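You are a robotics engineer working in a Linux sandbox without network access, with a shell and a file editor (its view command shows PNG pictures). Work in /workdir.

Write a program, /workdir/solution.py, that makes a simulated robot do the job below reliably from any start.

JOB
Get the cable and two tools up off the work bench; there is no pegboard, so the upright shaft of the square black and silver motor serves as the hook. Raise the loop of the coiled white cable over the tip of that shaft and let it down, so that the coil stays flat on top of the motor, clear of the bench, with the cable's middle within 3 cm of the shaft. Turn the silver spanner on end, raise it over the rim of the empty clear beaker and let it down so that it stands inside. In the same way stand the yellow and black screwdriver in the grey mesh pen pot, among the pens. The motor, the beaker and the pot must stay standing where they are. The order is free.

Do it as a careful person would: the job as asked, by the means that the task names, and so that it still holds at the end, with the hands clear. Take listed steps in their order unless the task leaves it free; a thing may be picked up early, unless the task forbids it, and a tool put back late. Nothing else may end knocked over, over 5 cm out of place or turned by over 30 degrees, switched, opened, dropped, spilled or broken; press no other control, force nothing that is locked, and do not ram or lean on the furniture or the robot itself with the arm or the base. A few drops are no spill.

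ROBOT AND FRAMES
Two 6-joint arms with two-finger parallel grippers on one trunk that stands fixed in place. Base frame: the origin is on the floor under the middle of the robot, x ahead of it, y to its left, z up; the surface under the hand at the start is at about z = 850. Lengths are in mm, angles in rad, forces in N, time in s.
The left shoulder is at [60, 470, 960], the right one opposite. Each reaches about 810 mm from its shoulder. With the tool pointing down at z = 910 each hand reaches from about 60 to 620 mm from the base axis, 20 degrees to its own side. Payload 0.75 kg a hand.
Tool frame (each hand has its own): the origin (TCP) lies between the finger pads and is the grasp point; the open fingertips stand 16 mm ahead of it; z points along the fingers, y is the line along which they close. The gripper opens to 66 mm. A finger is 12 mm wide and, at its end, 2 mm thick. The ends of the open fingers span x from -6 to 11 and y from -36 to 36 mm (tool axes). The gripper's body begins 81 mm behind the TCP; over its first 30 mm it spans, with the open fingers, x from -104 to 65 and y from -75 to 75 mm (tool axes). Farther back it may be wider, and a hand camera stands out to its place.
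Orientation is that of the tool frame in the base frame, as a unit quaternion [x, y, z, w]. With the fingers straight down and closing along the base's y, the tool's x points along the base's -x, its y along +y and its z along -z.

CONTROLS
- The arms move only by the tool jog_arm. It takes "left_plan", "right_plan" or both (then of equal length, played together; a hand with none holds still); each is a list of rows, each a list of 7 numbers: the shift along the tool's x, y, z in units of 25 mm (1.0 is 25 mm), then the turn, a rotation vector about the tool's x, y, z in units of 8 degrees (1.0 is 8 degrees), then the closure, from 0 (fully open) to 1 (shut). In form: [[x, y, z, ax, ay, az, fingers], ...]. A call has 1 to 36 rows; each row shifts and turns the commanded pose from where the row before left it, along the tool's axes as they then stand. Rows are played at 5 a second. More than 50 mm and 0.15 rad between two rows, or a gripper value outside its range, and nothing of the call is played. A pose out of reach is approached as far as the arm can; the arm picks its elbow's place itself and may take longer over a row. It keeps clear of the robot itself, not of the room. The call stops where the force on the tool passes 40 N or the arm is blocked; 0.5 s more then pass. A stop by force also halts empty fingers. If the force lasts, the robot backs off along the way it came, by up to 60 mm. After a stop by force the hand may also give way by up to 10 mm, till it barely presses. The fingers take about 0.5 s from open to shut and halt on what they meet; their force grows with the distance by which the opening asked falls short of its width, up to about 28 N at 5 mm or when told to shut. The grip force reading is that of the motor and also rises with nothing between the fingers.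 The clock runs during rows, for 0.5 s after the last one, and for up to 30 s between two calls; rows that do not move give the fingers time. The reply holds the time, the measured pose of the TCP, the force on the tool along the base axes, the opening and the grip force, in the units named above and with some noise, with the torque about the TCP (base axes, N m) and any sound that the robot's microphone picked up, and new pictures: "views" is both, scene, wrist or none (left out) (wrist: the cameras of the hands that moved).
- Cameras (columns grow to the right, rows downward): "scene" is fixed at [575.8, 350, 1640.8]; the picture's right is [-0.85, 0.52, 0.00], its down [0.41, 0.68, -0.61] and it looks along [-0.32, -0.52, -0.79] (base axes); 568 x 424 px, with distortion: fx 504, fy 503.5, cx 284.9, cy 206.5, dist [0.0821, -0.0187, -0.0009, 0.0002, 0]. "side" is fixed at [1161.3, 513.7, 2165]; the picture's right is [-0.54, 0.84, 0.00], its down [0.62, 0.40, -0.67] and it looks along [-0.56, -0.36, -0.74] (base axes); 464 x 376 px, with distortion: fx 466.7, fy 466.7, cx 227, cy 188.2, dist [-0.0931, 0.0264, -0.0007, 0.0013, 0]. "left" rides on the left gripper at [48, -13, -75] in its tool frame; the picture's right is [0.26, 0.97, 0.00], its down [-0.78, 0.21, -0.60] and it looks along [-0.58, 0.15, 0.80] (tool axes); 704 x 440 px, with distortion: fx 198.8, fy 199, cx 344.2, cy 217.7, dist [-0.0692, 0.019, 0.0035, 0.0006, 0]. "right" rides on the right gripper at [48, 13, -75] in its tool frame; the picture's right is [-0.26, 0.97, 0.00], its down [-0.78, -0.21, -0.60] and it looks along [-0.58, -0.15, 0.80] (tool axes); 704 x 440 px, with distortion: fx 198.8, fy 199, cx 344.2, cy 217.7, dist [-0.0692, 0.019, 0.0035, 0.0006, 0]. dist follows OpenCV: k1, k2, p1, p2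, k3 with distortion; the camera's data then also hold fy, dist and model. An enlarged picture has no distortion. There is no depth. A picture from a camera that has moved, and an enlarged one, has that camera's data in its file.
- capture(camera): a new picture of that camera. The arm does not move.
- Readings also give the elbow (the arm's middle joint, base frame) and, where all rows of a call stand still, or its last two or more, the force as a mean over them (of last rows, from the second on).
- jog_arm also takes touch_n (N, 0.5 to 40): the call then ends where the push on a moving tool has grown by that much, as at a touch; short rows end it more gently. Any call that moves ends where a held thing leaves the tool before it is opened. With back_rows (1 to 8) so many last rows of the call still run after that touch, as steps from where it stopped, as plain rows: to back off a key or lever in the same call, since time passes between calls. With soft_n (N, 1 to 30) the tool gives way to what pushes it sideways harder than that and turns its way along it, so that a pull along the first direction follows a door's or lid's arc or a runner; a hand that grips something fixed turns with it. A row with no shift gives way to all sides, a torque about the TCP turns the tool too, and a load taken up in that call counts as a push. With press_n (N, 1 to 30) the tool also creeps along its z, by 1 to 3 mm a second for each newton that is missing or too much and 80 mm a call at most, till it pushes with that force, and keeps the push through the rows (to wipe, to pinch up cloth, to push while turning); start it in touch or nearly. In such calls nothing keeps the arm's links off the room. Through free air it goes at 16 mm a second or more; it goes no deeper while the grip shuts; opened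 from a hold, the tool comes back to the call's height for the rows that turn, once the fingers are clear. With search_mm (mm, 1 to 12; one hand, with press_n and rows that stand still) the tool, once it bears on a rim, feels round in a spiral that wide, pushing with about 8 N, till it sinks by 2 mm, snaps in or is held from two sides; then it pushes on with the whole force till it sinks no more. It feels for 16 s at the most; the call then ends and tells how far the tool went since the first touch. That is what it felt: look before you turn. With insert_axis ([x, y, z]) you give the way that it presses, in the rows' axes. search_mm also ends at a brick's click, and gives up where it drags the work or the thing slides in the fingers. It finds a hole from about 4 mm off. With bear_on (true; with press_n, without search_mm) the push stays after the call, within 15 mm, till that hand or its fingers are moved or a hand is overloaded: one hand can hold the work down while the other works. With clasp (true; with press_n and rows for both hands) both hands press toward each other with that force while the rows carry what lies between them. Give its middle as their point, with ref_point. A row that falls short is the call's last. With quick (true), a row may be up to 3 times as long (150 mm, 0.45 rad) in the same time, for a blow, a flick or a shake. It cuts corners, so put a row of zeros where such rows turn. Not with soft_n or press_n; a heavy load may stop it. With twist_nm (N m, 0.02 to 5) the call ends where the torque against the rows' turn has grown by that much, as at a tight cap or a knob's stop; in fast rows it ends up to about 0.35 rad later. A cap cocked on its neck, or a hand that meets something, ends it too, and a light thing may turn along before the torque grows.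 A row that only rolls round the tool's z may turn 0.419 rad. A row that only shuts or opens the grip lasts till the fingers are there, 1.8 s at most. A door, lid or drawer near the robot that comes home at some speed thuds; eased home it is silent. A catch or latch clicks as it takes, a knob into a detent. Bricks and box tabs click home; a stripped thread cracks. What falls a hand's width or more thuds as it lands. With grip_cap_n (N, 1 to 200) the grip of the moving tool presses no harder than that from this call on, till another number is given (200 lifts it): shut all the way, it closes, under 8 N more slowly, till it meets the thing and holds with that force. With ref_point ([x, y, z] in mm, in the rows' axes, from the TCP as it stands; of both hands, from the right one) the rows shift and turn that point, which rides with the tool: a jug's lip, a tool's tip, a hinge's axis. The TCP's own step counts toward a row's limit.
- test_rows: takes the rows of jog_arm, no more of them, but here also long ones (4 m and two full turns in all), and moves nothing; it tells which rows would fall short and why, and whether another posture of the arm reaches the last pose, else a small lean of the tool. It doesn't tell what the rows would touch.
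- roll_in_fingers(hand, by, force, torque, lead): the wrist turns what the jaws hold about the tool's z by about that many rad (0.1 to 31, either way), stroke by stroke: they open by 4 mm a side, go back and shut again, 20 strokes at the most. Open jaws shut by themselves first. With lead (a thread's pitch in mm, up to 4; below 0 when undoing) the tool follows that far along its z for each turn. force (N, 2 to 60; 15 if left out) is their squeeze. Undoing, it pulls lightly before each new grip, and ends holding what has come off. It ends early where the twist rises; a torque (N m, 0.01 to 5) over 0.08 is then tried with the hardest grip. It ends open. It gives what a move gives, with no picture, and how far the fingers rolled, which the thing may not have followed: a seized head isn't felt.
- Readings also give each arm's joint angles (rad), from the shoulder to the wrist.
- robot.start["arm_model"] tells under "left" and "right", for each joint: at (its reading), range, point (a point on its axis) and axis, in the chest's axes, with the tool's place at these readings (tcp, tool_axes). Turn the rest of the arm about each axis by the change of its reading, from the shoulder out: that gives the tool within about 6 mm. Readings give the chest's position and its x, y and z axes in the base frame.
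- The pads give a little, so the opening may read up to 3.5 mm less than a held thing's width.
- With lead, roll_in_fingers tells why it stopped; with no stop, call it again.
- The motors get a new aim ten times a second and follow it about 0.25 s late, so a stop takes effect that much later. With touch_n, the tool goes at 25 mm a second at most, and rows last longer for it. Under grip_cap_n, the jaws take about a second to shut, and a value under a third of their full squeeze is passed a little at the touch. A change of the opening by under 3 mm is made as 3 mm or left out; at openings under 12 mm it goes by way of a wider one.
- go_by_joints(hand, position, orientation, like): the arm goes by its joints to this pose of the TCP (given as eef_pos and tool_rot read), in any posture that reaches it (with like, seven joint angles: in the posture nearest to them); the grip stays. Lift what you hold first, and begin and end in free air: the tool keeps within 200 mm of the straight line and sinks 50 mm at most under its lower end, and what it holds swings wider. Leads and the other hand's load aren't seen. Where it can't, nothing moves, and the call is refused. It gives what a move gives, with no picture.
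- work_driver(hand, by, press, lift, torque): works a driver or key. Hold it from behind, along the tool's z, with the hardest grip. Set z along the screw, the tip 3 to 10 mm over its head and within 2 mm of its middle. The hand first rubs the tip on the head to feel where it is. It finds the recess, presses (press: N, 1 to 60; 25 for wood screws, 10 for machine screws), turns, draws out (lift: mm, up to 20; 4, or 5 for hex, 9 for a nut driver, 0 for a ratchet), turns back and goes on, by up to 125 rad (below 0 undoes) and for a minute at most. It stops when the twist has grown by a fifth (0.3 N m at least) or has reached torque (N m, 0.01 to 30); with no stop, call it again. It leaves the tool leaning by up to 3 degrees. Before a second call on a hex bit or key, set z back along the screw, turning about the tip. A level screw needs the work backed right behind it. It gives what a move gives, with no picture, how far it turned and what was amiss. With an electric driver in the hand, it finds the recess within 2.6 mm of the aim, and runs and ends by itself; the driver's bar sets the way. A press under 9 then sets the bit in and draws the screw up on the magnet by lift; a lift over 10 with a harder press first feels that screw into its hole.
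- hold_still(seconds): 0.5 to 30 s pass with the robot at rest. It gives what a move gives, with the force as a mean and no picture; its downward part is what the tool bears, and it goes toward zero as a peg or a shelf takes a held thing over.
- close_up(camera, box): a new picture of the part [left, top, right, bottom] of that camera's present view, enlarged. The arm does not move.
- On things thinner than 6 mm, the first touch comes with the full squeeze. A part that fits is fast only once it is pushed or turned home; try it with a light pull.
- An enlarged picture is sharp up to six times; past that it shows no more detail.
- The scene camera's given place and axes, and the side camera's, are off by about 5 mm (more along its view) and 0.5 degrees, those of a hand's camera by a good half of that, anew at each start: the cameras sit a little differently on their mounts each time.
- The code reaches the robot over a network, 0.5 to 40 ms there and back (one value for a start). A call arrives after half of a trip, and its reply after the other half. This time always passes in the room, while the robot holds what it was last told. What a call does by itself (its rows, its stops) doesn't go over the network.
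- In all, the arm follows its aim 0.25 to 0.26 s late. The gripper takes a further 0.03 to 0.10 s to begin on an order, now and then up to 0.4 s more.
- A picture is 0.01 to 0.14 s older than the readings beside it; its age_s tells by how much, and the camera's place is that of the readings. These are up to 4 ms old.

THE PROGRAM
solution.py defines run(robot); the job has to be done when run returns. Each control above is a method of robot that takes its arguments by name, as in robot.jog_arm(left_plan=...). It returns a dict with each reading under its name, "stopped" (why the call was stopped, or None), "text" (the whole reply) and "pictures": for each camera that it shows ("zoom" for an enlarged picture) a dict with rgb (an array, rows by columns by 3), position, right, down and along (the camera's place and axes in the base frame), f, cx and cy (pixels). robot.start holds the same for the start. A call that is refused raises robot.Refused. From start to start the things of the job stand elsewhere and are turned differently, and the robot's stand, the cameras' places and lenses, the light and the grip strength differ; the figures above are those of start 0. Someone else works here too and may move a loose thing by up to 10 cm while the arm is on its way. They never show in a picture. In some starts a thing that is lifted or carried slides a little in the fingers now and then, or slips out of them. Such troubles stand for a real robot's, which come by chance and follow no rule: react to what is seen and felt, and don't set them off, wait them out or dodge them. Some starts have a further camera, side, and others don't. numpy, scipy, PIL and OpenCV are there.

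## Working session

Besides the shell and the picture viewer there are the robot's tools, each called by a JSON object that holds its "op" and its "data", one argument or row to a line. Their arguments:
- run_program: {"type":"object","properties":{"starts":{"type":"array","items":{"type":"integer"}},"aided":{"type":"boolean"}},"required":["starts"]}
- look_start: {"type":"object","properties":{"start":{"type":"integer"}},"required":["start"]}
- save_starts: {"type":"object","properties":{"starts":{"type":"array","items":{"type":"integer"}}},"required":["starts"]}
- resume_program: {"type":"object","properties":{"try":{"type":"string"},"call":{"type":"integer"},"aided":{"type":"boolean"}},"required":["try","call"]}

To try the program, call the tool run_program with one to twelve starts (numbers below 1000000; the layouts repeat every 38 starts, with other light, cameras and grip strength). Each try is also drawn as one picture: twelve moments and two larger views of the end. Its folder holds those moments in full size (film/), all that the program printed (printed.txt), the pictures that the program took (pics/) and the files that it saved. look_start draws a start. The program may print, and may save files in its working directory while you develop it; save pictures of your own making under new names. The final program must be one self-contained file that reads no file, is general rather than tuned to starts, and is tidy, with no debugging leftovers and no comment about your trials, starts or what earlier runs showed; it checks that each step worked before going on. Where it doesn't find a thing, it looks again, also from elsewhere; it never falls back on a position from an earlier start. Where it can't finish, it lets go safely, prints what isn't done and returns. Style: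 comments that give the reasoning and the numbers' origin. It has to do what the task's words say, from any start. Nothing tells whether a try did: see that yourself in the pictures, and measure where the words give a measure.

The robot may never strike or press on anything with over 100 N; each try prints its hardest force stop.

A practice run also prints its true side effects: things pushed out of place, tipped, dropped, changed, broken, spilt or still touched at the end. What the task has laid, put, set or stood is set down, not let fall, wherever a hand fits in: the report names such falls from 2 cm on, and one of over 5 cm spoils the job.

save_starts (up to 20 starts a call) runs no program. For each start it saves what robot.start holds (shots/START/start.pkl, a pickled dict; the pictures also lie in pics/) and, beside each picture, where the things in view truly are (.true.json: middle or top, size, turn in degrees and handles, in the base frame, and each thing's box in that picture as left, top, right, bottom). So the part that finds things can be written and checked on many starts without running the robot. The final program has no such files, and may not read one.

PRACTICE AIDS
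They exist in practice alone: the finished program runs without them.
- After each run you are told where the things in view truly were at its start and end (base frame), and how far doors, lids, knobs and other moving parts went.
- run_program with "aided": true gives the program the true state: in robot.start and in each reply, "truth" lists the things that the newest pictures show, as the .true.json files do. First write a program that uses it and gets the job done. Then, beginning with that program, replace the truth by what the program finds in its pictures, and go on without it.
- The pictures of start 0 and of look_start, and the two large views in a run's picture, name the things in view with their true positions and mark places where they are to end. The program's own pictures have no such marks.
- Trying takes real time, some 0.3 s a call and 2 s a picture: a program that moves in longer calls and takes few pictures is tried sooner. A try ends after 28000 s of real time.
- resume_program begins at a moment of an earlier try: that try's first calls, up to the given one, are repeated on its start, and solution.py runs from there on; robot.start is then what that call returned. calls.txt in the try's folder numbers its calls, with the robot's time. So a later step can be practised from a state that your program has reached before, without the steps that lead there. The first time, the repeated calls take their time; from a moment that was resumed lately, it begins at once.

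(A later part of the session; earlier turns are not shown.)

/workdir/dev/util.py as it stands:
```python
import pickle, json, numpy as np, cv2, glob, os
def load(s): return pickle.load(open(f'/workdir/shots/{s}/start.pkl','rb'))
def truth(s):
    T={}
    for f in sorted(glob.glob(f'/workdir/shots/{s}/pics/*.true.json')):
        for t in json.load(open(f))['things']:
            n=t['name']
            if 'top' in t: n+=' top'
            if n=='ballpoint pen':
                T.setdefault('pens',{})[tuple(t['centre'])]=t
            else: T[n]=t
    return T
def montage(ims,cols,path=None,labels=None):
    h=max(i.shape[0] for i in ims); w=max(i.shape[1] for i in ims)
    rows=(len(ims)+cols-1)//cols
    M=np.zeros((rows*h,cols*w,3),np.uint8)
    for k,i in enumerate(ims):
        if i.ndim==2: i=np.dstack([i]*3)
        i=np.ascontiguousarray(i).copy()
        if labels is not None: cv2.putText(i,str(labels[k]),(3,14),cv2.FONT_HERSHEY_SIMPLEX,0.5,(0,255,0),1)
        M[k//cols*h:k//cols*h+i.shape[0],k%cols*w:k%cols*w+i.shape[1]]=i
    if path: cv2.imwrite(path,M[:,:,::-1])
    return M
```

```bash
cd /workdir/dev; cat >> util.py <<'E'
from scipy.spatial.transform import Rotation as Rot
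def proj(c,P):
    d=np.asarray(P,float)-c['position']; z=d@c['along']; x=d@c['right']/z; y=d@c['down']/z
    if 'dist' in c:
        k1,k2,p1,p2,k3=c['dist']; r2=x*x+y*y; g=1+k1*r2+k2*r2*r2+k3*r2**3
        x,y=x*g+2*p1*x*y+p2*(r2+2*x*x), y*g+p1*(r2+2*y*y)+2*p2*x*y
    return np.stack([c['cx']+c['f']*x,c['cy']+c.get('fy',c['f'])*y],-1)
def corners(t):
    s=np.array(t['size'])/2; R=Rot.from_euler('z',t['yaw'],degrees=True)
    return R.apply([[a*s[0],b*s[1],c*s[2]] for a in (-1,1) for b in (-1,1) for c in (-1,1)])+t['centre']
E
python3 -c "
from util import *
for s in (0,1):
  d=load(s)
  for cam in ('right','scene'):
    for t in json.load(open(f'../shots/{s}/pics/000_{cam}.true.json'))['things']:
        if 'box' in t and 'size' in t and t.get('tilt',0)<2:
            p=proj(d['pictures'][cam],corners(t)); print(s,cam,t['name'],t['box'],np.r_[p.min(0),p.max(0)].round(1))
ims=[]
for s in range(6):
  d=load(s);T=truth(s)
  for cam in ('left','right'):
    c=d['pictures'][cam]; im=c['rgb'].copy()
    for n,off in (('spanner',[[87,0,0],[-87,0,0]]),('cross screwdriver',[[102,0,0],[-102,0,0]]),('coiled cable',[[-21.5+28*np.cos(a),28*np.sin(a),0] for a in np.arange(0,6.3,.5)]),('servo motor',[[28,28,23],[28,-28,23],[-28,28,23],[-28,-28,23],[0,0,47]])):
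        t=T[n]; P=Rot.from_euler('z',t['yaw'],degrees=True).apply(off)+t['centre']
        for p in proj(c,P):
            if abs(p).max()<2000: cv2.circle(im,tuple(np.int32(p)),2,(255,0,0),-1)
    ims.append(im[:330])
montage(ims,2,'../tmp/m.png')
"
```

```text
0 right coiled cable [357, 139, 433, 184] [372.  132.3 448.5 191.1]
0 right servo motor [402, 211, 445, 262] [412.6 206.7 472.4 273.6]
0 right spanner [202, 60, 312, 166] [212.4  61.3 325.2 168. ]
0 right cross screwdriver [495, -28, 675, 136] [ 508.5 -525.4 1268.   132.4]
0 right pen pot [489, 142, 591, 172] [499.9 129.4 653.5 218.2]
0 right lab beaker [352, 215, 397, 277] [355.3 206.  419.4 280.6]
0 right hex key [158, 177, 208, 209] [172.  176.9 233.  209.8]
0 scene coiled cable [223, 233, 274, 287] [209.2 231.5 273.1 298.6]
0 scene servo motor [155, 276, 208, 335] [140.3 269.5 200.8 340.7]
0 scene spanner [230, 145, 279, 202] [217.7 143.3 274.  206.9]
0 scene cross screwdriver [308, 313, 434, 356] [299.1 312.7 431.6 368. ]
0 scene pen pot [255, 316, 312, 393] [237.2 310.2 314.2 407.4]
0 scene lab beaker [139, 220, 190, 284] [122.3 218.4 188.1 290.5]
0 scene wooden ball [210, 399, 245, 427] [192.4 391.4 243.5 453.5]
0 scene hex key [166, 116, 201, 145] [157.  115.2 193.9 152.5]
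1 right coiled cable [338, -7, 440, 62] [349.3 -42.2 450.6  66.4]
1 right servo motor [452, 121, 517, 169] [451.7 122.3 530.3 188.6]
1 right spanner [241, 54, 287, 167] [239.3  40.  295.1 161.2]
1 right cross screwdriver [606, -17, 619, -11] [  602.3 -3407.4  5458.5    17.4]
1 right pen pot [557, 23, 761, 134] [549.9  -9.8 917.8 149.9]
1 right lab beaker [250, 170, 306, 234] [237.6 156.  313.  231.1]
1 right wooden ball [541, 169, 567, 175] [518.5 166.6 579.9 208.8]
1 right blue ball [573, 156, 631, 178] [556.6 154.9 648.9 203.9]
1 right red ball [624, 137, 715, 176] [598.8 140.6 752.8 197.2]
1 scene coiled cable [215, 209, 277, 249] [218.5 204.3 284.2 253.8]
1 scene servo motor [319, 251, 364, 305] [320.2 241.6 369.6 306. ]
1 scene spanner [122, 251, 179, 333] [119.2 247.8 183.4 336.7]
1 scene cross screwdriver [365, 149, 435, 206] [361.1 145.  440.7 211.9]
1 scene pen pot [389, 195, 444, 260] [384.6 189.6 456.3 265. ]
1 scene lab beaker [126, 311, 184, 375] [120.6 302.4 193.9 385.7]
1 scene wooden ball [420, 284, 450, 314] [414.6 274.7 463.1 322.5]
1 scene blue ball [455, 267, 489, 298] [447.4 255.4 503.8 308. ]
1 scene red ball [488, 249, 525, 283] [479.8 237.9 542.4 293.3]
```

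View /workdir/tmp/m.png

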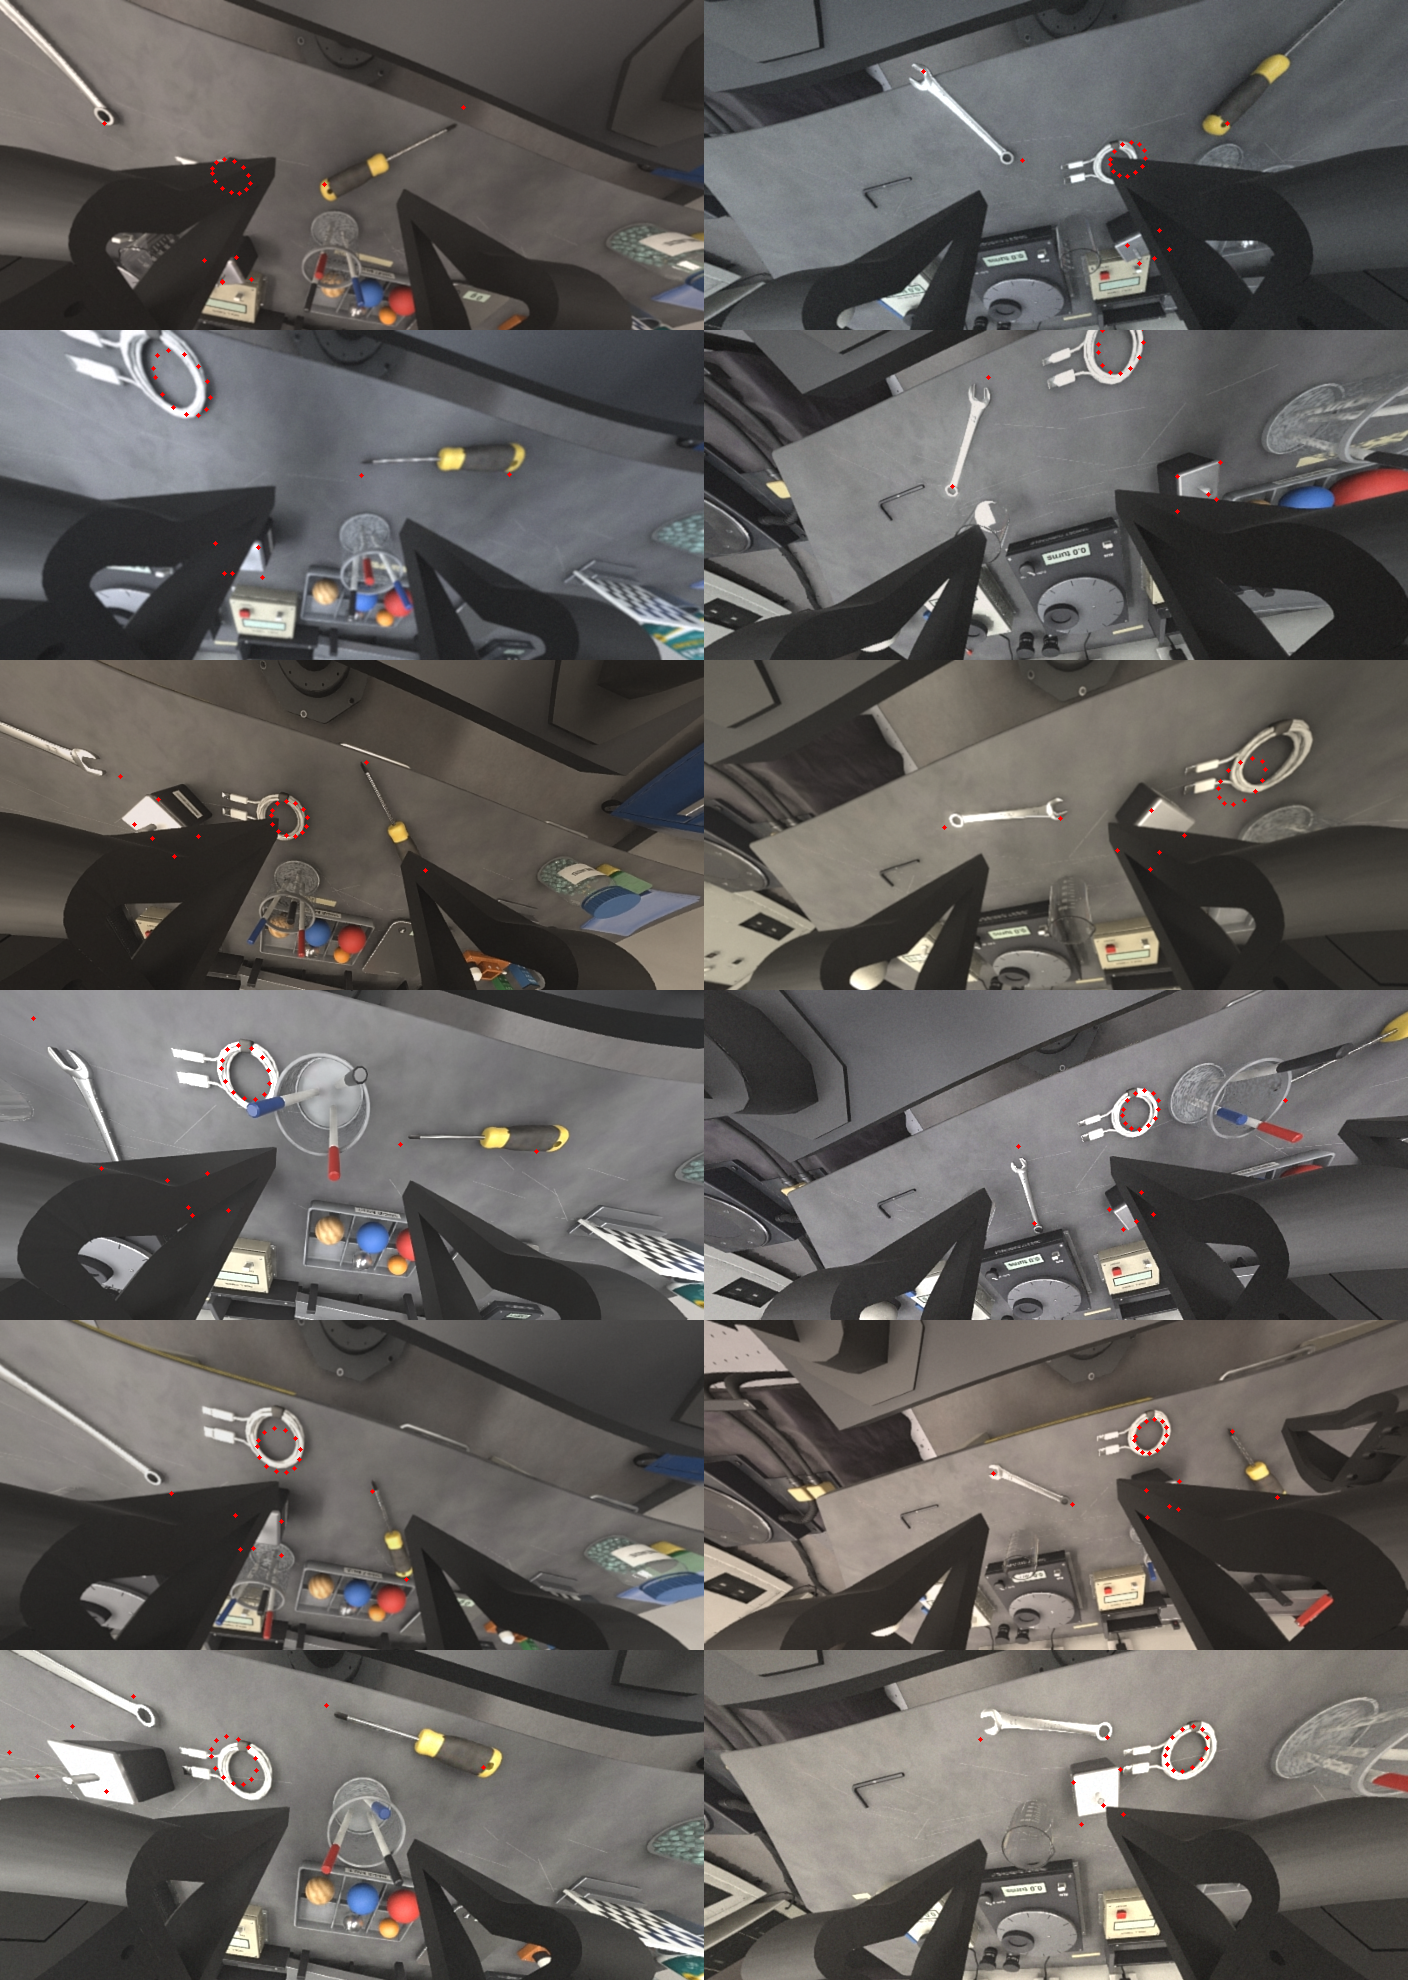

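```bash
cd /workdir; df -h . | tail -1; cat > dev/base0.py <<'E'
import numpy as np, pickle, time, cv2
from scipy.spatial.transform import Rotation as Rot
UPPER, FORE, HAND, KINK = 305.94, 300.0, 199.7, 0.1974
LOW = np.array([-3.05, -1.81, 0.035, -3.05, -1.83, -3.05]); HIGH = np.array([3.05, 1.22, 3.1, 3.05, 2.2, 3.05])
def rz(a): c,s=np.cos(a),np.sin(a); return np.array([[c,-s,0],[s,c,0],[0,0,1.]])
def ry(a): c,s=np.cos(a),np.sin(a); return np.array([[c,0,s],[0,1.,0],[-s,0,c]])
def fk(S,q):
    A=rz(q[0]); E=S+A@ry(q[1]+KINK)@[0,0,UPPER]; F=A@ry(q[1]+q[2]); W=E+F@[0,0,FORE]
    R=F@rz(q[3])@ry(q[4])@rz(q[5]); return W+HAND*R[:,2],R
def ik(S,p,R):
    w=p-HAND*R[:,2]-S; h=np.arctan2(w[1],w[0]); d=np.linalg.norm(w)
    c=(d*d-UPPER**2-FORE**2)/(2*UPPER*FORE)
    if abs(c)>1: return None
    b=np.arccos(c); s=np.arctan2(np.hypot(w[0],w[1]),w[2])-np.arctan2(FORE*np.sin(b),UPPER+FORE*c)-KINK; e=b+KINK
    M=(rz(h)@ry(s+e)).T@R
    return np.array([h,s,e,np.arctan2(M[1,2],M[0,2]),np.arccos(np.clip(M[2,2],-1,1)),np.arctan2(M[2,1],-M[2,0])])
def orient(heading,lean=0.,flip=False):
    """fingers lean toward heading; -x side faces heading unless flip"""
    return rz(heading)@ry(np.pi-lean)@rz(np.pi if flip else 0)
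class Logged:
    def __init__(s,robot): s.r=robot; s.log=[]; s.n=0; s.start=robot.start; s.Refused=robot.Refused; s.keep('start',{},robot.start); s.tag=None
    def keep(s,name,kw,R):
        d={k:v for k,v in R.items() if k not in('pictures','text')}
        d['pictures']={c:{k:v for k,v in p.items() if k!='rgb'} for c,p in R['pictures'].items()}
        s.log.append(dict(n=s.n,name=name,kw=kw,R=d,tag=getattr(s,'tag',None),wall=time.time()))
    def __getattr__(s,name):
        def f(**kw):
            s.n+=1; R=getattr(s.r,name)(**kw); s.keep(name,kw,R); return R
        return f
    def save(s): pickle.dump(s.log,open('log.pkl','wb'))
class Arm:
    def __init__(s,robot,side):
        s.robot,s.side=robot,side; st=robot.start
        s.S=np.array([60,470 if side=='left' else -470,960.]); s.read(st); s.aim=(s.p.copy(),s.R.copy()); s.grip=0
    def read(s,r):
        s.p=np.array(r[s.side+'_eef_pos']); s.R=Rot.from_quat(r[s.side+'_tool_rot']).as_matrix(); s.w=r[s.side+'_gripper_width']; s.F=np.array(r[s.side+'_contact_force']); s.last=r
    def play(s,poses,**kw):
        for k in range(0,len(poses),36):
            rows=[]
            for p,R in poses[k:k+36]:
                a,A=s.aim
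                rows.append([*map(float,A.T@(p-a)/25),*map(float,Rot.from_matrix(A.T@R).as_rotvec(degrees=True)/8),s.grip]); s.aim=(p,R)
            r=s.robot.jog_arm(**{s.side+'_plan':rows},views='none',**kw); s.read(r)
            if r['stopped']:
                print('stopped',r['stopped']); s.aim=(s.p.copy(),s.R.copy()); return False
        return True
    def joints(s,p,R):
        q0=ik(s.S,*s.aim); q1=ik(s.S,p,R)
        P=[fk(s.S,q0+(q1-q0)*t) for t in np.linspace(0,1,21)]
        n=max(max(np.linalg.norm(a[0]-b[0])/30,Rot.from_matrix(a[1].T@b[1]).magnitude()/.11) for a,b in zip(P,P[1:]))*20
        n=int(max(n,np.abs(q1-q0).max()/.15))+1
        return s.play([fk(s.S,q0+(q1-q0)*t) for t in np.linspace(0,1,n+1)[1:]])
    def line(s,p,R,step=25,**kw):
        a,A=s.aim; v=Rot.from_matrix(A.T@R).as_rotvec(); n=int(max(np.linalg.norm(p-a)/step,np.linalg.norm(v)/.1))+1
        return s.play([(a+(p-a)*t,A@Rot.from_rotvec(v*t).as_matrix()) for t in np.linspace(0,1,n+1)[1:]],**kw)
    def err(s,p,R): return p-s.p,Rot.from_matrix(R@s.R.T).as_rotvec()
def park(a):
    g=1 if a.side=='left' else -1
    a.joints(np.array([230,330.*g,1130]),orient(-g*0.69))
def tiles(robot,cam,nx=3,ny=3):
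    h,w=robot.start['pictures'][cam]['rgb'].shape[:2]
    for j in range(ny):
        for i in range(nx):
            robot.close_up(camera=cam,box=[int(i*w/nx),int(j*h/ny),int((i+1)*w/nx),int((j+1)*h/ny)])
def proj(c,P):
    d=np.array(P,float)-c['position']; x=d@c['right']/(d@c['along']); y=d@c['down']/(d@c['along'])
    return np.array([c['cx']+c['f']*x,c['cy']+c['f']*y]), d@c['along']
def zoom(robot,cam,P,r):
    c=robot.start['pictures'][cam]; h,w=c['rgb'].shape[:2]
    p,z=proj(c,P); r=c['f']*r/z; box=[int(max(p[0]-r,0)),int(max(p[1]-r,0)),int(min(p[0]+r,w)),int(min(p[1]+r,h))]
    if box[2]-box[0]>20 and box[3]-box[1]>20: return robot.close_up(camera=cam,box=box)
E
cat > dev/exp1.py <<'E'
def run(robot):
    robot=Logged(robot)
    try:
        L,Rr=Arm(robot,'left'),Arm(robot,'right')
        park(L); park(Rr)
        robot.tag='park'; robot.capture(camera='scene'); robot.capture(camera='side')
        a=Rr
        for (x,y,z,head,lean,flip) in [(300,-250,1100,0.7,0,0),(300,-250,1050,0.7,0,0),(340,-200,1050,0.7,0,0),(340,-200,1050,0,0,0),(340,-200,1050,-.8,0,0),(340,-200,1050,-1.6,0,0),(340,-200,1050,1.5,0,0),(340,-200,1050,2.4,0,0),(340,-200,1050,3.2,0,0),
                                     (400,-100,1060,0.8,0,0),(300,-380,1060,0.3,0,0),(340,-200,1080,0.2,0.5,1),(400,-200,1080,0.,0.5,1),(400,-200,1100,0.,1.0,1),(400,-250,1100,-0.3,1.0,1),(400,-250,1100,-0.3,1.5,1),(400,-150,1100,1.4,1.5,1),(400,-150,1100,1.4,1.0,1),(450,-50,1100,1.2,0.6,1),(400,-150,1100,0.8,0.5,0),(400,-150,1120,1.5,1.0,0),(300,-250,1100,0.7,0,0)]:
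            p=np.array([x,y,z],float); R=orient(head,lean,flip); q=ik(a.S,p,R)
            if q is None or (q<LOW).any() or (q>HIGH).any(): print('skip',x,y,z,head,lean,flip,q); continue
            a.joints(p,R); e=a.err(p,R)
            print(x,y,z,head,lean,flip,q.round(2),a.last['right_joint angles'],e[0].round(1),np.degrees(e[1]).round(1),a.F)
            robot.tag='view'; robot.capture(camera='right')
            if (head,lean) in ((0,0),(-1.6,0),(-0.3,1.5),(1.4,1.5),(3.2,0)) :
                robot.tag='hand'; zoom(robot,'scene',p-80*R[:,2],140)
    finally:
        robot.save()
E
cat dev/base0.py dev/exp1.py > solution.py
```

```text
/dev/vda        252G  1.6G   80G   2% /
```

{"op": "run_program", "data": {
  "starts": [3,5],
  "aided": true
}}

```text
start 3: the program crashed; ended at 70 s after 53 calls; force stops 1, the hardest at 60 N; side effects: none; picture: runs/004_start3/film.png
truly, at the start (base frame, mm): coiled cable middle [311.0, 1.0, 857.0], turned -90.0 degrees; servo motor middle [455.0, -15.0, 897.0], turned 112.0 degrees; spanner middle [405.0, -193.0, 854.0], turned 172.0 degrees; beaker top [383.0, -297.0, 854.0], turned -117.0 degrees; cross screwdriver middle [321.0, 330.0, 865.0], turned -77.0 degrees; pen pot top [313.0, 117.0, 854.0], turned 87.0 degrees; ballpoint pen middle [338.0, 130.0, 924.0], turned 87.0 degrees; ballpoint pen middle [290.0, 133.0, 924.0], turned 86.0 degrees; ballpoint pen middle [311.0, 89.0, 924.0], turned 87.0 degrees; pen pot middle [313.0, 117.0, 899.0], turned 87.0 degrees; wooden ball middle [516.0, 149.0, 879.0], turned -90.0 degrees; blue ball middle [516.0, 225.0, 882.0], turned -90.0 degrees; red ball middle [516.0, 301.0, 884.0], turned -90.0 degrees; lab beaker middle [384.0,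 -295.0, 897.0], turned -117.0 degrees; ball tray middle [554.0, 225.0, 863.0], turned -90.0 degrees; turntable switch middle [522.0, -180.0, 905.0], turned to -25.0 degrees (shut -25.0, open 25.0)
truly, at the end (base frame, mm): coiled cable middle [311.0, 1.0, 857.0], turned -90.0 degrees; servo motor middle [455.0, -15.0, 897.0], turned 112.0 degrees; spanner middle [405.0, -193.0, 854.0], turned 172.0 degrees; beaker top [391.0, -293.0, 854.0], turned -114.0 degrees; cross screwdriver middle [321.0, 330.0, 865.0], turned -77.0 degrees; pen pot top [313.0, 117.0, 854.0], turned 87.0 degrees; lab beaker middle [391.0, -291.0, 897.0], turned -114.0 degrees; ballpoint pen middle [290.0, 133.0, 924.0], turned 86.0 degrees; turntable switch middle [522.0, -180.0, 905.0], turned to -25.0 degrees (shut -25.0, open 25.0); speed dial middle [528.0, -330.0, 910.0], turned to -50.0 degrees (shut -50.0, open 50.0); ballpoint pen middle [338.0, 130.0, 924.0], turned 87.0 degrees; hex key middle [324.0, -450.0, 853.0], turned -90.0 degrees; ballpoint pen middle [311.0, 89.0, 924.0], turned 87.0 degrees; pen pot middle [313.0, 117.0, 899.0], turned 87.0 degrees; touch meter switch middle [533.0, -472.0, 910.0], turned to 25.0 degrees (shut -25.0, open 25.0); red ball middle [516.0, 301.0, 884.0], turned -90.0 degrees
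truly, parts that move: turntable switch turns from -25 (shut) to 25 (open) degrees: -25 at the start, -25 to -25 on the way, -25 at the end; speed dial turns from -50 (shut) to 50 (open) degrees: -50 at the start, -50 to -50 on the way, -50 at the end; touch meter switch turns from -25 (shut) to 25 (open) degrees: 25 at the start, 25 to 25 on the way, 25 at the end; reset button slides from 0 (shut) to 4 (open) mm: -0 at the start, -0 to -0 on the way, -0 at the end; roll timer switch turns from -25 (shut) to 25 (open) degrees: -25 at the start, -25 to -25 on the way, -25 at the end; zero button slides from 0 (shut) to 4 (open) mm: -0 at the start, -0 to -0 on the way, -0 at the end; turntable platter turns from 0 (shut) to 360 (open) degrees: 0 at the start, 0 to 0 on the way, 0 at the end
.3 6.3]
340 -200 1080 0.2 0.5 1 [ 0.93 -0.16  1.76 -0.36  1.17 -2.33] [0.929, -0.169, 0.0, 1.768, -0.347, 1.178, -2.321] [ 2.9  3.8 -1.5] [-0.7 -0.3  0.8] [-6.8 -8.7 -5.2]
400 -200 1080 0.0 0.5 1 [ 0.84  0.01  1.57 -0.39  1.23 -2.24] [0.838, 0.002, 0.0, 1.581, -0.379, 1.225, -2.241] [ 3.6  0.1 -0.9] [-0.5 -0.2 -0.4] [-8.5 -9.8 -6.9]
400 -200 1100 0.0 1.0 1 [ 1.   -0.11  1.88 -1.01  0.99 -1.72] [1.0, -0.096, 0.0, 1.868, -0.998, 0.995, -1.726] [-1.4 -1.4  5.7] [ 0.3 -0.8  0.4] [ 7.9 10.5  2.9]
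400 -250 1100 -0.3 1.0 1 [ 0.98 -0.1   1.86 -1.03  1.23 -1.56] [0.986, -0.096, 0.0, 1.869, -1.021, 1.216, -1.564] [ 1.4 -2.7  5.7] [ 0.1 -0.7 -0.7] [-0.7 -0.5 -4.2]
400 -250 1100 -0.3 1.5 1 [ 1.08 -0.02  2.1  -1.6   1.37 -1.06] [1.077, -0.031, 0.0, 2.089, -1.583, 1.361, -1.07] [ 0.5  1.1 -4. ] [-1.4 -0.6  0.1] [2.3 0.  5.3]
stopped stopped in row 20 (right hand): the force on the tool passed its limit at 60 N (the readings are from after the stop); the commanded pose is now the measured one
400 -150 1100 1.4 1.5 1 [0.38 0.02 2.05 1.79 1.05 1.03] [0.81, -0.059, 0.0, 2.058, -0.407, 1.272, -0.25] [ 81.4 158.4 145. ] [-47.1 -93.4 142.2] [ 1.5 -1.3  3.1]
400 -150 1100 1.4 1.0 1 [ 0.46 -0.03  1.78  0.99  0.95  1.77] [0.466, -0.023, 0.0, 1.784, 0.979, 0.962, 1.763] [ 6.1 -0.1  6.9] [ 1.2 -0.2 -1.6] [-10.4  -5.3  -3. ]
450 -50 1100 1.2 0.6 1 [0.73 0.41 0.98 0.27 1.22 2.65] [0.735, 0.41, 0.0, 1.0, 0.279, 1.21, 2.637] [2.3 0.5 7.2] [ 0.5 -0.5 -0.6] [-15.1 -12.6 -10. ]
400 -150 1100 0.8 0.5 0 [ 0.74  0.04  1.47  0.03  1.13 -0.06] [0.747, 0.079, 0.0, 1.464, 0.028, 1.141, -0.063] [-2.1 -3.7 16.5] [ 1.7 -1.7 -0.1] [12.6 10.2  5.9]
400 -150 1120 1.5 1.0 0 [ 0.43  0.01  1.66  0.98  1.09 -1.38] [0.443, 0.052, 0.0, 1.655, 0.962, 1.101, -1.375] [-2.1 -4.2 17. ] [ 1.7 -1.6 -1.1] [14.7  6.6  4.6]
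300 -250 1100 0.7 0 0 [ 0.74 -0.11  1.56 -0.    1.69  0.04] [0.742, -0.073, 0.0, 1.567, 0.0, 1.684, 0.021] [-3.  -2.3 12.9] [ 1.4 -1.4 -1.1] [ 2.2 -0.4 -7.5]
Traceback (most recent call last):
  File "solution.py", line 89, in run
    robot.save()
    ~~~~~~~~~~^^
  File "solution.py", line 30, in save
    def save(s): pickle.dump(s.log,open('log.pkl','wb'))
                 ~~~~~~~~~~~^^^^^^^^^^^^^^^^^^^^^^^^^^^^
AttributeError: Can't get local object 'Logged.__getattr__.<locals>.f'

start 5: the program crashed; ended at 72 s after 54 calls; force stops 0; side effects: none; picture: runs/004_start5/film.png
truly, at the start (base frame, mm): coiled cable middle [337.0, 4.0, 857.0], turned -90.0 degrees; servo motor middle [355.0, -112.0, 897.0], turned 1.0 degrees; spanner middle [275.0, -165.0, 854.0], turned -104.0 degrees; beaker top [406.0, -212.0, 854.0], turned -106.0 degrees; cross screwdriver middle [257.0, 230.0, 865.0], turned -92.0 degrees; pen pot top [353.0, 186.0, 854.0], turned 0.0 degrees; ballpoint pen middle [325.0, 186.0, 924.0], turned 0.0 degrees; ballpoint pen middle [367.0, 162.0, 924.0], turned 0.0 degrees; ballpoint pen middle [367.0, 210.0, 924.0], turned -1.0 degrees; pen pot middle [353.0, 186.0, 899.0], turned 0.0 degrees; lab beaker middle [406.0, -210.0, 897.0], turned -106.0 degrees; wooden ball middle [502.0, 149.0, 879.0], turned -90.0 degrees; blue ball middle [502.0, 225.0, 882.0], turned -90.0 degrees; turntable switch middle [522.0, -180.0, 905.0], turned to -25.0 degrees (shut -25.0, open 25.0); red ball middle [502.0, 301.0, 884.0], turned -90.0 degrees; ball tray middle [540.0, 225.0, 863.0], turned -90.0 degrees
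truly, at the end (base frame, mm): coiled cable middle [337.0, 4.0, 857.0], turned -90.0 degrees; servo motor middle [355.0, -112.0, 897.0], turned 1.0 degrees; spanner middle [275.0, -165.0, 854.0], turned -104.0 degrees; beaker top [406.0, -212.0, 854.0], turned -106.0 degrees; cross screwdriver middle [257.0, 230.0, 865.0], turned -92.0 degrees; pen pot top [353.0, 186.0, 854.0], turned 0.0 degrees; lab beaker middle [406.0, -210.0, 897.0], turned -106.0 degrees; ballpoint pen middle [325.0, 186.0, 924.0], turned 0.0 degrees; ballpoint pen middle [367.0, 210.0, 924.0], turned -1.0 degrees; turntable switch middle [522.0, -180.0, 905.0], turned to -25.0 degrees (shut -25.0, open 25.0); ballpoint pen middle [367.0, 162.0, 924.0], turned 0.0 degrees; speed dial middle [528.0, -330.0, 910.0], turned to -50.0 degrees (shut -50.0, open 50.0); pen pot middle [353.0, 186.0, 899.0], turned 0.0 degrees; hex key middle [310.0, -450.0, 853.0], turned -90.0 degrees; touch meter switch middle [533.0, -472.0, 910.0], turned to 25.0 degrees (shut -25.0, open 25.0); red ball middle [502.0, 301.0, 884.0], turned -90.0 degrees
truly, parts that move: turntable switch turns from -25 (shut) to 25 (open) degrees: -25 at the start, -25 to -25 on the way, -25 at the end; speed dial turns from -50 (shut) to 50 (open) degrees: -50 at the start, -50 to -50 on the way, -50 at the end; touch meter switch turns from -25 (shut) to 25 (open) degrees: 25 at the start, 25 to 25 on the way, 25 at the end; reset button slides from 0 (shut) to 4 (open) mm: -0 at the start, -0 to -0 on the way, -0 at the end; roll timer switch turns from -25 (shut) to 25 (open) degrees: -25 at the start, -25 to -25 on the way, -25 at the end; turntable platter turns from 0 (shut) to 360 (open) degrees: 0 at the start, 0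 to 0 on the way, 0 at the end
-0.   0.1 -0.2] [-7.9 -8.7 -2.5]
300 -380 1060 0.3 0 0 [ 0.36 -0.34  1.92 -0.    1.56  0.06] [0.358, -0.337, 0.0, 1.92, 0.01, 1.564, 0.049] [ 0.6 -1.6  0.6] [-0.5 -0.5 -0.4] [9.7 4.1 4.7]
340 -200 1080 0.2 0.5 1 [ 0.93 -0.16  1.76 -0.36  1.17 -2.33] [0.932, -0.168, 0.0, 1.77, -0.354, 1.178, -2.32] [ 2.5  3.3 -0.9] [-0.3 -0.2  0.7] [-6.6 -9.1 -4.6]
400 -200 1080 0.0 0.5 1 [ 0.84  0.01  1.57 -0.39  1.23 -2.24] [0.84, 0.003, 0.0, 1.576, -0.386, 1.23, -2.239] [ 2.9  0.1 -2. ] [-0.3  0.1 -0.3] [-8.1 -9.  -7. ]
400 -200 1100 0.0 1.0 1 [ 1.   -0.11  1.88 -1.01  0.99 -1.72] [1.002, -0.094, 0.0, 1.866, -1.0, 1.0, -1.726] [-1.4 -1.7  6.1] [ 0.6 -0.9  0.3] [ 7.1 11.7  3. ]
400 -250 1100 -0.3 1.0 1 [ 0.98 -0.1   1.86 -1.03  1.23 -1.56] [0.99, -0.094, 0.0, 1.869, -1.025, 1.223, -1.566] [ 1.6 -1.8  5.8] [ 0.5 -0.7 -0.5] [-1.6 -1.4 -5.7]
400 -250 1100 -0.3 1.5 1 [ 1.08 -0.02  2.1  -1.6   1.37 -1.06] [1.079, -0.028, 0.0, 2.091, -1.593, 1.37, -1.063] [ 0.7  1.4 -5. ] [-1.3  0.1  0.4] [2.1 1.2 5.7]
400 -150 1100 1.4 1.5 1 [0.38 0.02 2.05 1.79 1.05 1.03] [0.382, 0.017, 0.0, 2.056, 1.789, 1.061, 1.028] [ 3.1  1.4 -0.5] [ 0.   0.2 -0.4] [-3.3 -1.   0.7]
400 -150 1100 1.4 1.0 1 [ 0.46 -0.03  1.78  0.99  0.95  1.77] [0.454, -0.005, 0.0, 1.785, 1.005, 0.949, 1.766] [-1.9  1.  11.4] [ 0.2 -1.7  0.1] [ 1.7 -1.  -6.4]
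450 -50 1100 1.2 0.6 1 [0.73 0.41 0.98 0.27 1.22 2.65] [0.73, 0.403, 0.0, 0.986, 0.281, 1.215, 2.649] [ 0.8  2.6 -2.5] [-0.3 -0.1  0.2] [-14.5 -12.8  -9.7]
400 -150 1100 0.8 0.5 0 [ 0.74  0.04  1.47  0.03  1.13 -0.06] [0.74, 0.063, 0.0, 1.464, 0.031, 1.138, -0.054] [-2.9 -0.9  8.6] [ 0.6 -1.2  0.6] [13.6 10.1  6.6]
400 -150 1120 1.5 1.0 0 [ 0.43  0.01  1.66  0.98  1.09 -1.38] [0.435, 0.037, 0.0, 1.655, 0.972, 1.096, -1.374] [-3.7 -1.4  8.3] [ 0.7 -0.9 -0.2] [13.4  5.5  4.2]
300 -250 1100 0.7 0 0 [ 0.74 -0.11  1.56 -0.    1.69  0.04] [0.738, -0.093, 0.0, 1.573, 0.005, 1.677, 0.037] [-1.5 -1.1  8.1] [ 0.3 -0.9 -0.1] [ 2.4  0.4 -7.5]
Traceback (most recent call last):
  File "solution.py", line 89, in run
    robot.save()
    ~~~~~~~~~~^^
  File "solution.py", line 30, in save
    def save(s): pickle.dump(s.log,open('log.pkl','wb'))
                 ~~~~~~~~~~~^^^^^^^^^^^^^^^^^^^^^^^^^^^^
AttributeError: Can't get local object 'Logged.__getattr__.<locals>.f'
```

```bash
cd /workdir; ls runs; cat runs/*_start3/printed.txt; python3 -c "
import pickle,glob
for f in sorted(glob.glob('runs/*/log.pkl'))[1:]:
    L=pickle.load(open(f,'rb')); print(f,L[-1]['wall']-L[0]['wall'], [(l['name'][:3],round(l['wall']-k['wall'],1)) for k,l in zip(L,L[1:])][:20])
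"
```

```text
003_start0
004_start3
004_start5
300 -250 1100 0.7 0 0 [ 0.74 -0.11  1.56 -0.    1.69  0.04] [0.735, -0.127, 0.0, 1.576, 0.007, 1.689, 0.037] [ 3.5  4.7 -2. ] [-0.5 -0.   0.1] [-7.6 -8.3 -5.5]
300 -250 1050 0.7 0 0 [ 0.74 -0.11  1.73 -0.    1.52  0.04] [0.74, -0.124, 0.0, 1.726, 0.007, 1.531, 0.04] [ 1.7  0.9 -6.1] [-0.7  0.2  0.1] [1.1 0.5 6.5]
340 -200 1050 0.7 0 0 [ 0.77  0.1   1.48 -0.    1.56  0.07] [0.763, 0.086, 0.0, 1.492, 0.007, 1.559, 0.063] [ 1.4  2.4 -1.9] [-0.5  0.1  0.1] [ -9.8 -10.2  -7.4]
340 -200 1050 0 0 0 [ 0.77  0.1   1.48 -0.    1.56  0.77] [0.763, 0.093, 0.0, 1.485, 0.009, 1.56, 0.759] [ 0.7  0.7 -1.7] [-0.5 -0.1 -0.2] [1.9 1.9 4.4]
340 -200 1050 -0.8 0 0 [ 0.77  0.1   1.48 -0.    1.56  1.57] [0.763, 0.093, 0.0, 1.484, 0.01, 1.562, 1.553] [ 1.   0.5 -1.8] [-0.6 -0.2 -0.4] [-5.3 -4.2 -1.3]
340 -200 1050 -1.6 0 0 [ 0.77  0.1   1.48 -0.    1.56  2.37] [0.764, 0.093, 0.0, 1.484, 0.005, 1.56, 2.36] [ 0.4  0.8 -1.8] [-0.4  0.1 -0.2] [-5.2 -5.4 -3.6]
340 -200 1050 1.5 0 0 [ 0.77  0.1   1.48  0.    1.56 -0.73] [0.764, 0.093, 0.0, 1.484, 0.005, 1.562, -0.728] [ 0.8  0.7 -1.6] [-0.4 -0.2  0.4] [-10.1  -9.3  -7.5]
340 -200 1050 2.4 0 0 [ 0.77  0.1   1.48  0.    1.56 -1.63] [0.764, 0.093, 0.0, 1.484, 0.005, 1.562, -1.625] [ 0.7  0.5 -1.5] [-0.4 -0.2  0.7] [-1.4 -2.   0.2]
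340 -200 1050 3.2 0 0 [ 0.77  0.1   1.48  0.    1.56 -2.43] [0.764, 0.094, 0.0, 1.484, 0.005, 1.559, -2.423] [ 0.4  0.3 -1.4] [-0.3 -0.   0.7] [2.1 0.9 4. ]
400 -100 1060 0.8 0 0 [ 0.83  0.58  0.72 -0.    1.84  0.03] [0.819, 0.564, 0.0, 0.731, 0.007, 1.843, 0.023] [-0.6  3.5 -3.4] [-0.5 -0.1  0.2] [-14.9 -17.  -10.4]
300 -380 1060 0.3 0 0 [ 0.36 -0.34  1.92 -0.    1.56  0.06] [0.363, -0.321, 0.0, 1.908, 0.012, 1.571, 0.054] [-0.8 -4.1  1. ] [-0.4 -1.1 -0.4] [9.  5.3 6.3]
340 -200 1080 0.2 0.5 1 [ 0.93 -0.16  1.76 -0.36  1.17 -2.33] [0.929, -0.169, 0.0, 1.768, -0.347, 1.178, -2.321] [ 2.9  3.8 -1.5] [-0.7 -0.3  0.8] [-6.8 -8.7 -5.2]
400 -200 1080 0.0 0.5 1 [ 0.84  0.01  1.57 -0.39  1.23 -2.24] [0.838, 0.002, 0.0, 1.581, -0.379, 1.225, -2.241] [ 3.6  0.1 -0.9] [-0.5 -0.2 -0.4] [-8.5 -9.8 -6.9]
400 -200 1100 0.0 1.0 1 [ 1.   -0.11  1.88 -1.01  0.99 -1.72] [1.0, -0.096, 0.0, 1.868, -0.998, 0.995, -1.726] [-1.4 -1.4  5.7] [ 0.3 -0.8  0.4] [ 7.9 10.5  2.9]
400 -250 1100 -0.3 1.0 1 [ 0.98 -0.1   1.86 -1.03  1.23 -1.56] [0.986, -0.096, 0.0, 1.869, -1.021, 1.216, -1.564] [ 1.4 -2.7  5.7] [ 0.1 -0.7 -0.7] [-0.7 -0.5 -4.2]
400 -250 1100 -0.3 1.5 1 [ 1.08 -0.02  2.1  -1.6   1.37 -1.06] [1.077, -0.031, 0.0, 2.089, -1.583, 1.361, -1.07] [ 0.5  1.1 -4. ] [-1.4 -0.6  0.1] [2.3 0.  5.3]
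stopped stopped in row 20 (right hand): the force on the tool passed its limit at 60 N (the readings are from after the stop); the commanded pose is now the measured one
400 -150 1100 1.4 1.5 1 [0.38 0.02 2.05 1.79 1.05 1.03] [0.81, -0.059, 0.0, 2.058, -0.407, 1.272, -0.25] [ 81.4 158.4 145. ] [-47.1 -93.4 142.2] [ 1.5 -1.3  3.1]
400 -150 1100 1.4 1.0 1 [ 0.46 -0.03  1.78  0.99  0.95  1.77] [0.466, -0.023, 0.0, 1.784, 0.979, 0.962, 1.763] [ 6.1 -0.1  6.9] [ 1.2 -0.2 -1.6] [-10.4  -5.3  -3. ]
450 -50 1100 1.2 0.6 1 [0.73 0.41 0.98 0.27 1.22 2.65] [0.735, 0.41, 0.0, 1.0, 0.279, 1.21, 2.637] [2.3 0.5 7.2] [ 0.5 -0.5 -0.6] [-15.1 -12.6 -10. ]
400 -150 1100 0.8 0.5 0 [ 0.74  0.04  1.47  0.03  1.13 -0.06] [0.747, 0.079, 0.0, 1.464, 0.028, 1.141, -0.063] [-2.1 -3.7 16.5] [ 1.7 -1.7 -0.1] [12.6 10.2  5.9]
400 -150 1120 1.5 1.0 0 [ 0.43  0.01  1.66  0.98  1.09 -1.38] [0.443, 0.052, 0.0, 1.655, 0.962, 1.101, -1.375] [-2.1 -4.2 17. ] [ 1.7 -1.6 -1.1] [14.7  6.6  4.6]
300 -250 1100 0.7 0 0 [ 0.74 -0.11  1.56 -0.    1.69  0.04] [0.742, -0.073, 0.0, 1.567, 0.0, 1.684, 0.021] [-3.  -2.3 12.9] [ 1.4 -1.4 -1.1] [ 2.2 -0.4 -7.5]
Traceback (most recent call last):
  File "solution.py", line 89, in run
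    robot.save()
    ~~~~~~~~~~^^
  File "solution.py", line 30, in save
    def save(s): pickle.dump(s.log,open('log.pkl','wb'))
                 ~~~~~~~~~~~^^^^^^^^^^^^^^^^^^^^^^^^^^^^
AttributeError: Can't get local object 'Logged.__getattr__.<locals>.f'Traceback (most recent call last):
  File "<string>", line 4, in <module>
    L=pickle.load(open(f,'rb')); print(f,L[-1]['wall']-L[0]['wall'], [(l['name'][:3],round(l['wall']-k['wall'],1)) for k,l in zip(L,L[1:])][:20])
EOFError: Ran out of input
```

```bash
cd /workdir/dev; sed -i "s/s.log=\[\]; s.n=0;/s.log=[]; s.tag=None; s.n=0;/" base0.py; ls ../runs/004_start5/pics/*.png | xargs -n1 basename | tr '\n' ' '; python3 -c "
from util import *
fs=sorted(glob.glob('../runs/004_start5/pics/*zoom.png'))+sorted(glob.glob('../runs/004_start3/pics/*zoom.png'))[:3]+['../runs/004_start5/pics/003_scene.png']
montage([np.uint8(255*(cv2.imread(f)[:,:,::-1]/255.)**.6) for f in fs],3,'../tmp/m.png')
"
```

```text
000_left.png 000_right.png 000_scene.png 000_side.png 003_scene.png 004_side.png 006_right.png 008_right.png 010_right.png 013_right.png 014_zoom.png 016_right.png 018_right.png 019_zoom.png 022_right.png 024_right.png 026_right.png 027_zoom.png 030_right.png 032_right.png 035_right.png 037_right.png 039_right.png 041_right.png 044_right.png 045_zoom.png 049_right.png 050_zoom.png 052_right.png 055_right.png 058_right.png 060_right.png 063_right.png 
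```

View /workdir/tmp/m.png

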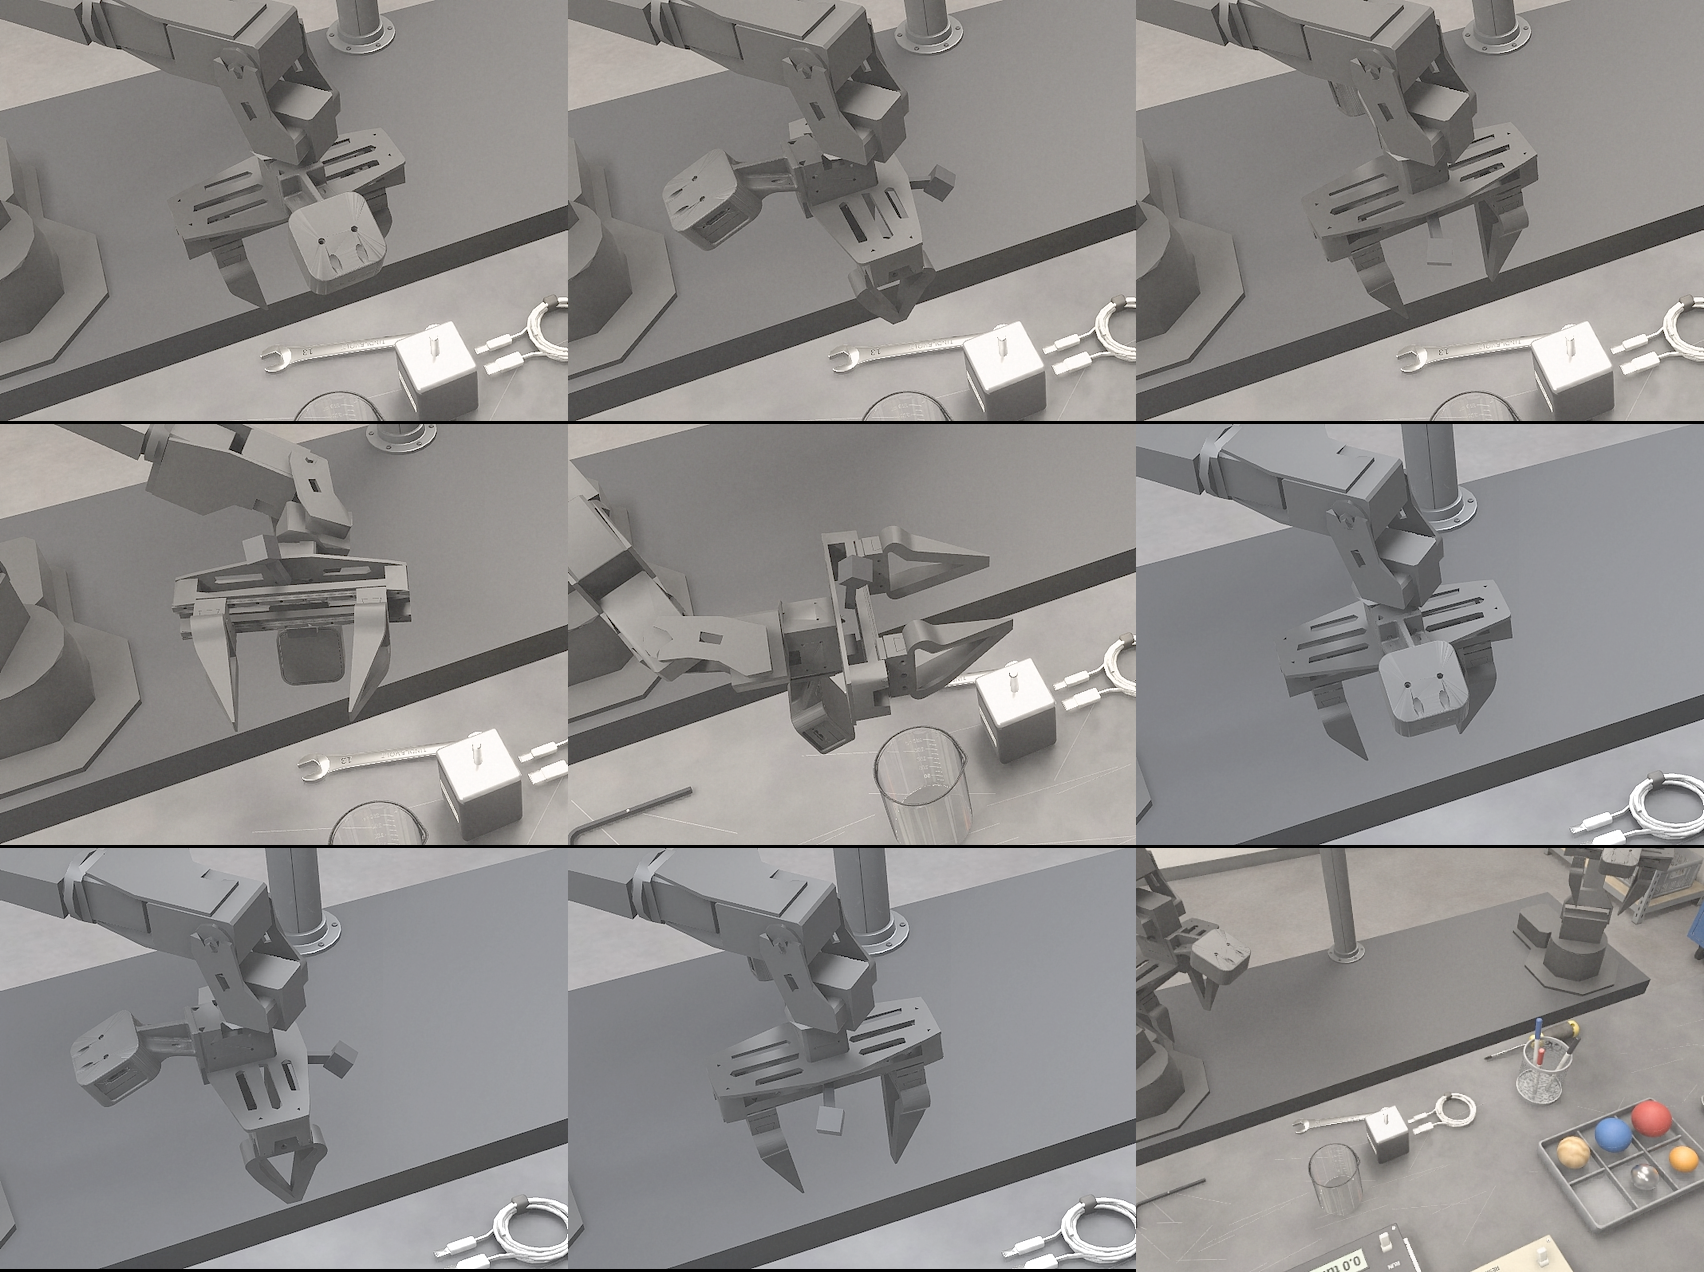

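```bash
cd /workdir/dev; python3 -c "
from util import *
fs=sorted(glob.glob('../runs/004_start5/pics/*right.png'))[1:]
montage([cv2.resize(cv2.imread(f)[:,:,::-1],None,fx=.6,fy=.6,interpolation=cv2.INTER_AREA) for f in fs],4,'../tmp/m.png',[f[-13:-10] for f in fs])
"; cat ../runs/004_start5/pics/006_right.json; cat ../runs/004_start5/calls.txt | head -20
```

```text
{"position": [252.2, -274.6, 1174.7], "right": [-0.4261, 0.9047, 0.001], "down": [0.725, 0.3409, 0.5984], "along": [0.541, 0.2558, -0.8012], "f": 198.8, "cx": 344.2, "cy": 217.7, "fy": 199.0, "dist": [-0.0692, 0.019, 0.0035, 0.0006, 0], "model": "radial", "age_s": 0.123}1 2.2 s jog_arm
2 4.1 s jog_arm
3 4.1 s capture
4 4.2 s capture
5 5.5 s jog_arm
6 5.6 s capture
7 6.5 s jog_arm
8 6.6 s capture
9 7.7 s jog_arm
10 7.8 s capture
11 9.7 s jog_arm
12 9.7 s capture
13 9.8 s close_up
14 11.9 s jog_arm
15 12.0 s capture
16 14.1 s jog_arm
17 14.2 s capture
18 14.2 s close_up
19 20.6 s jog_arm
20 20.6 s capture
```

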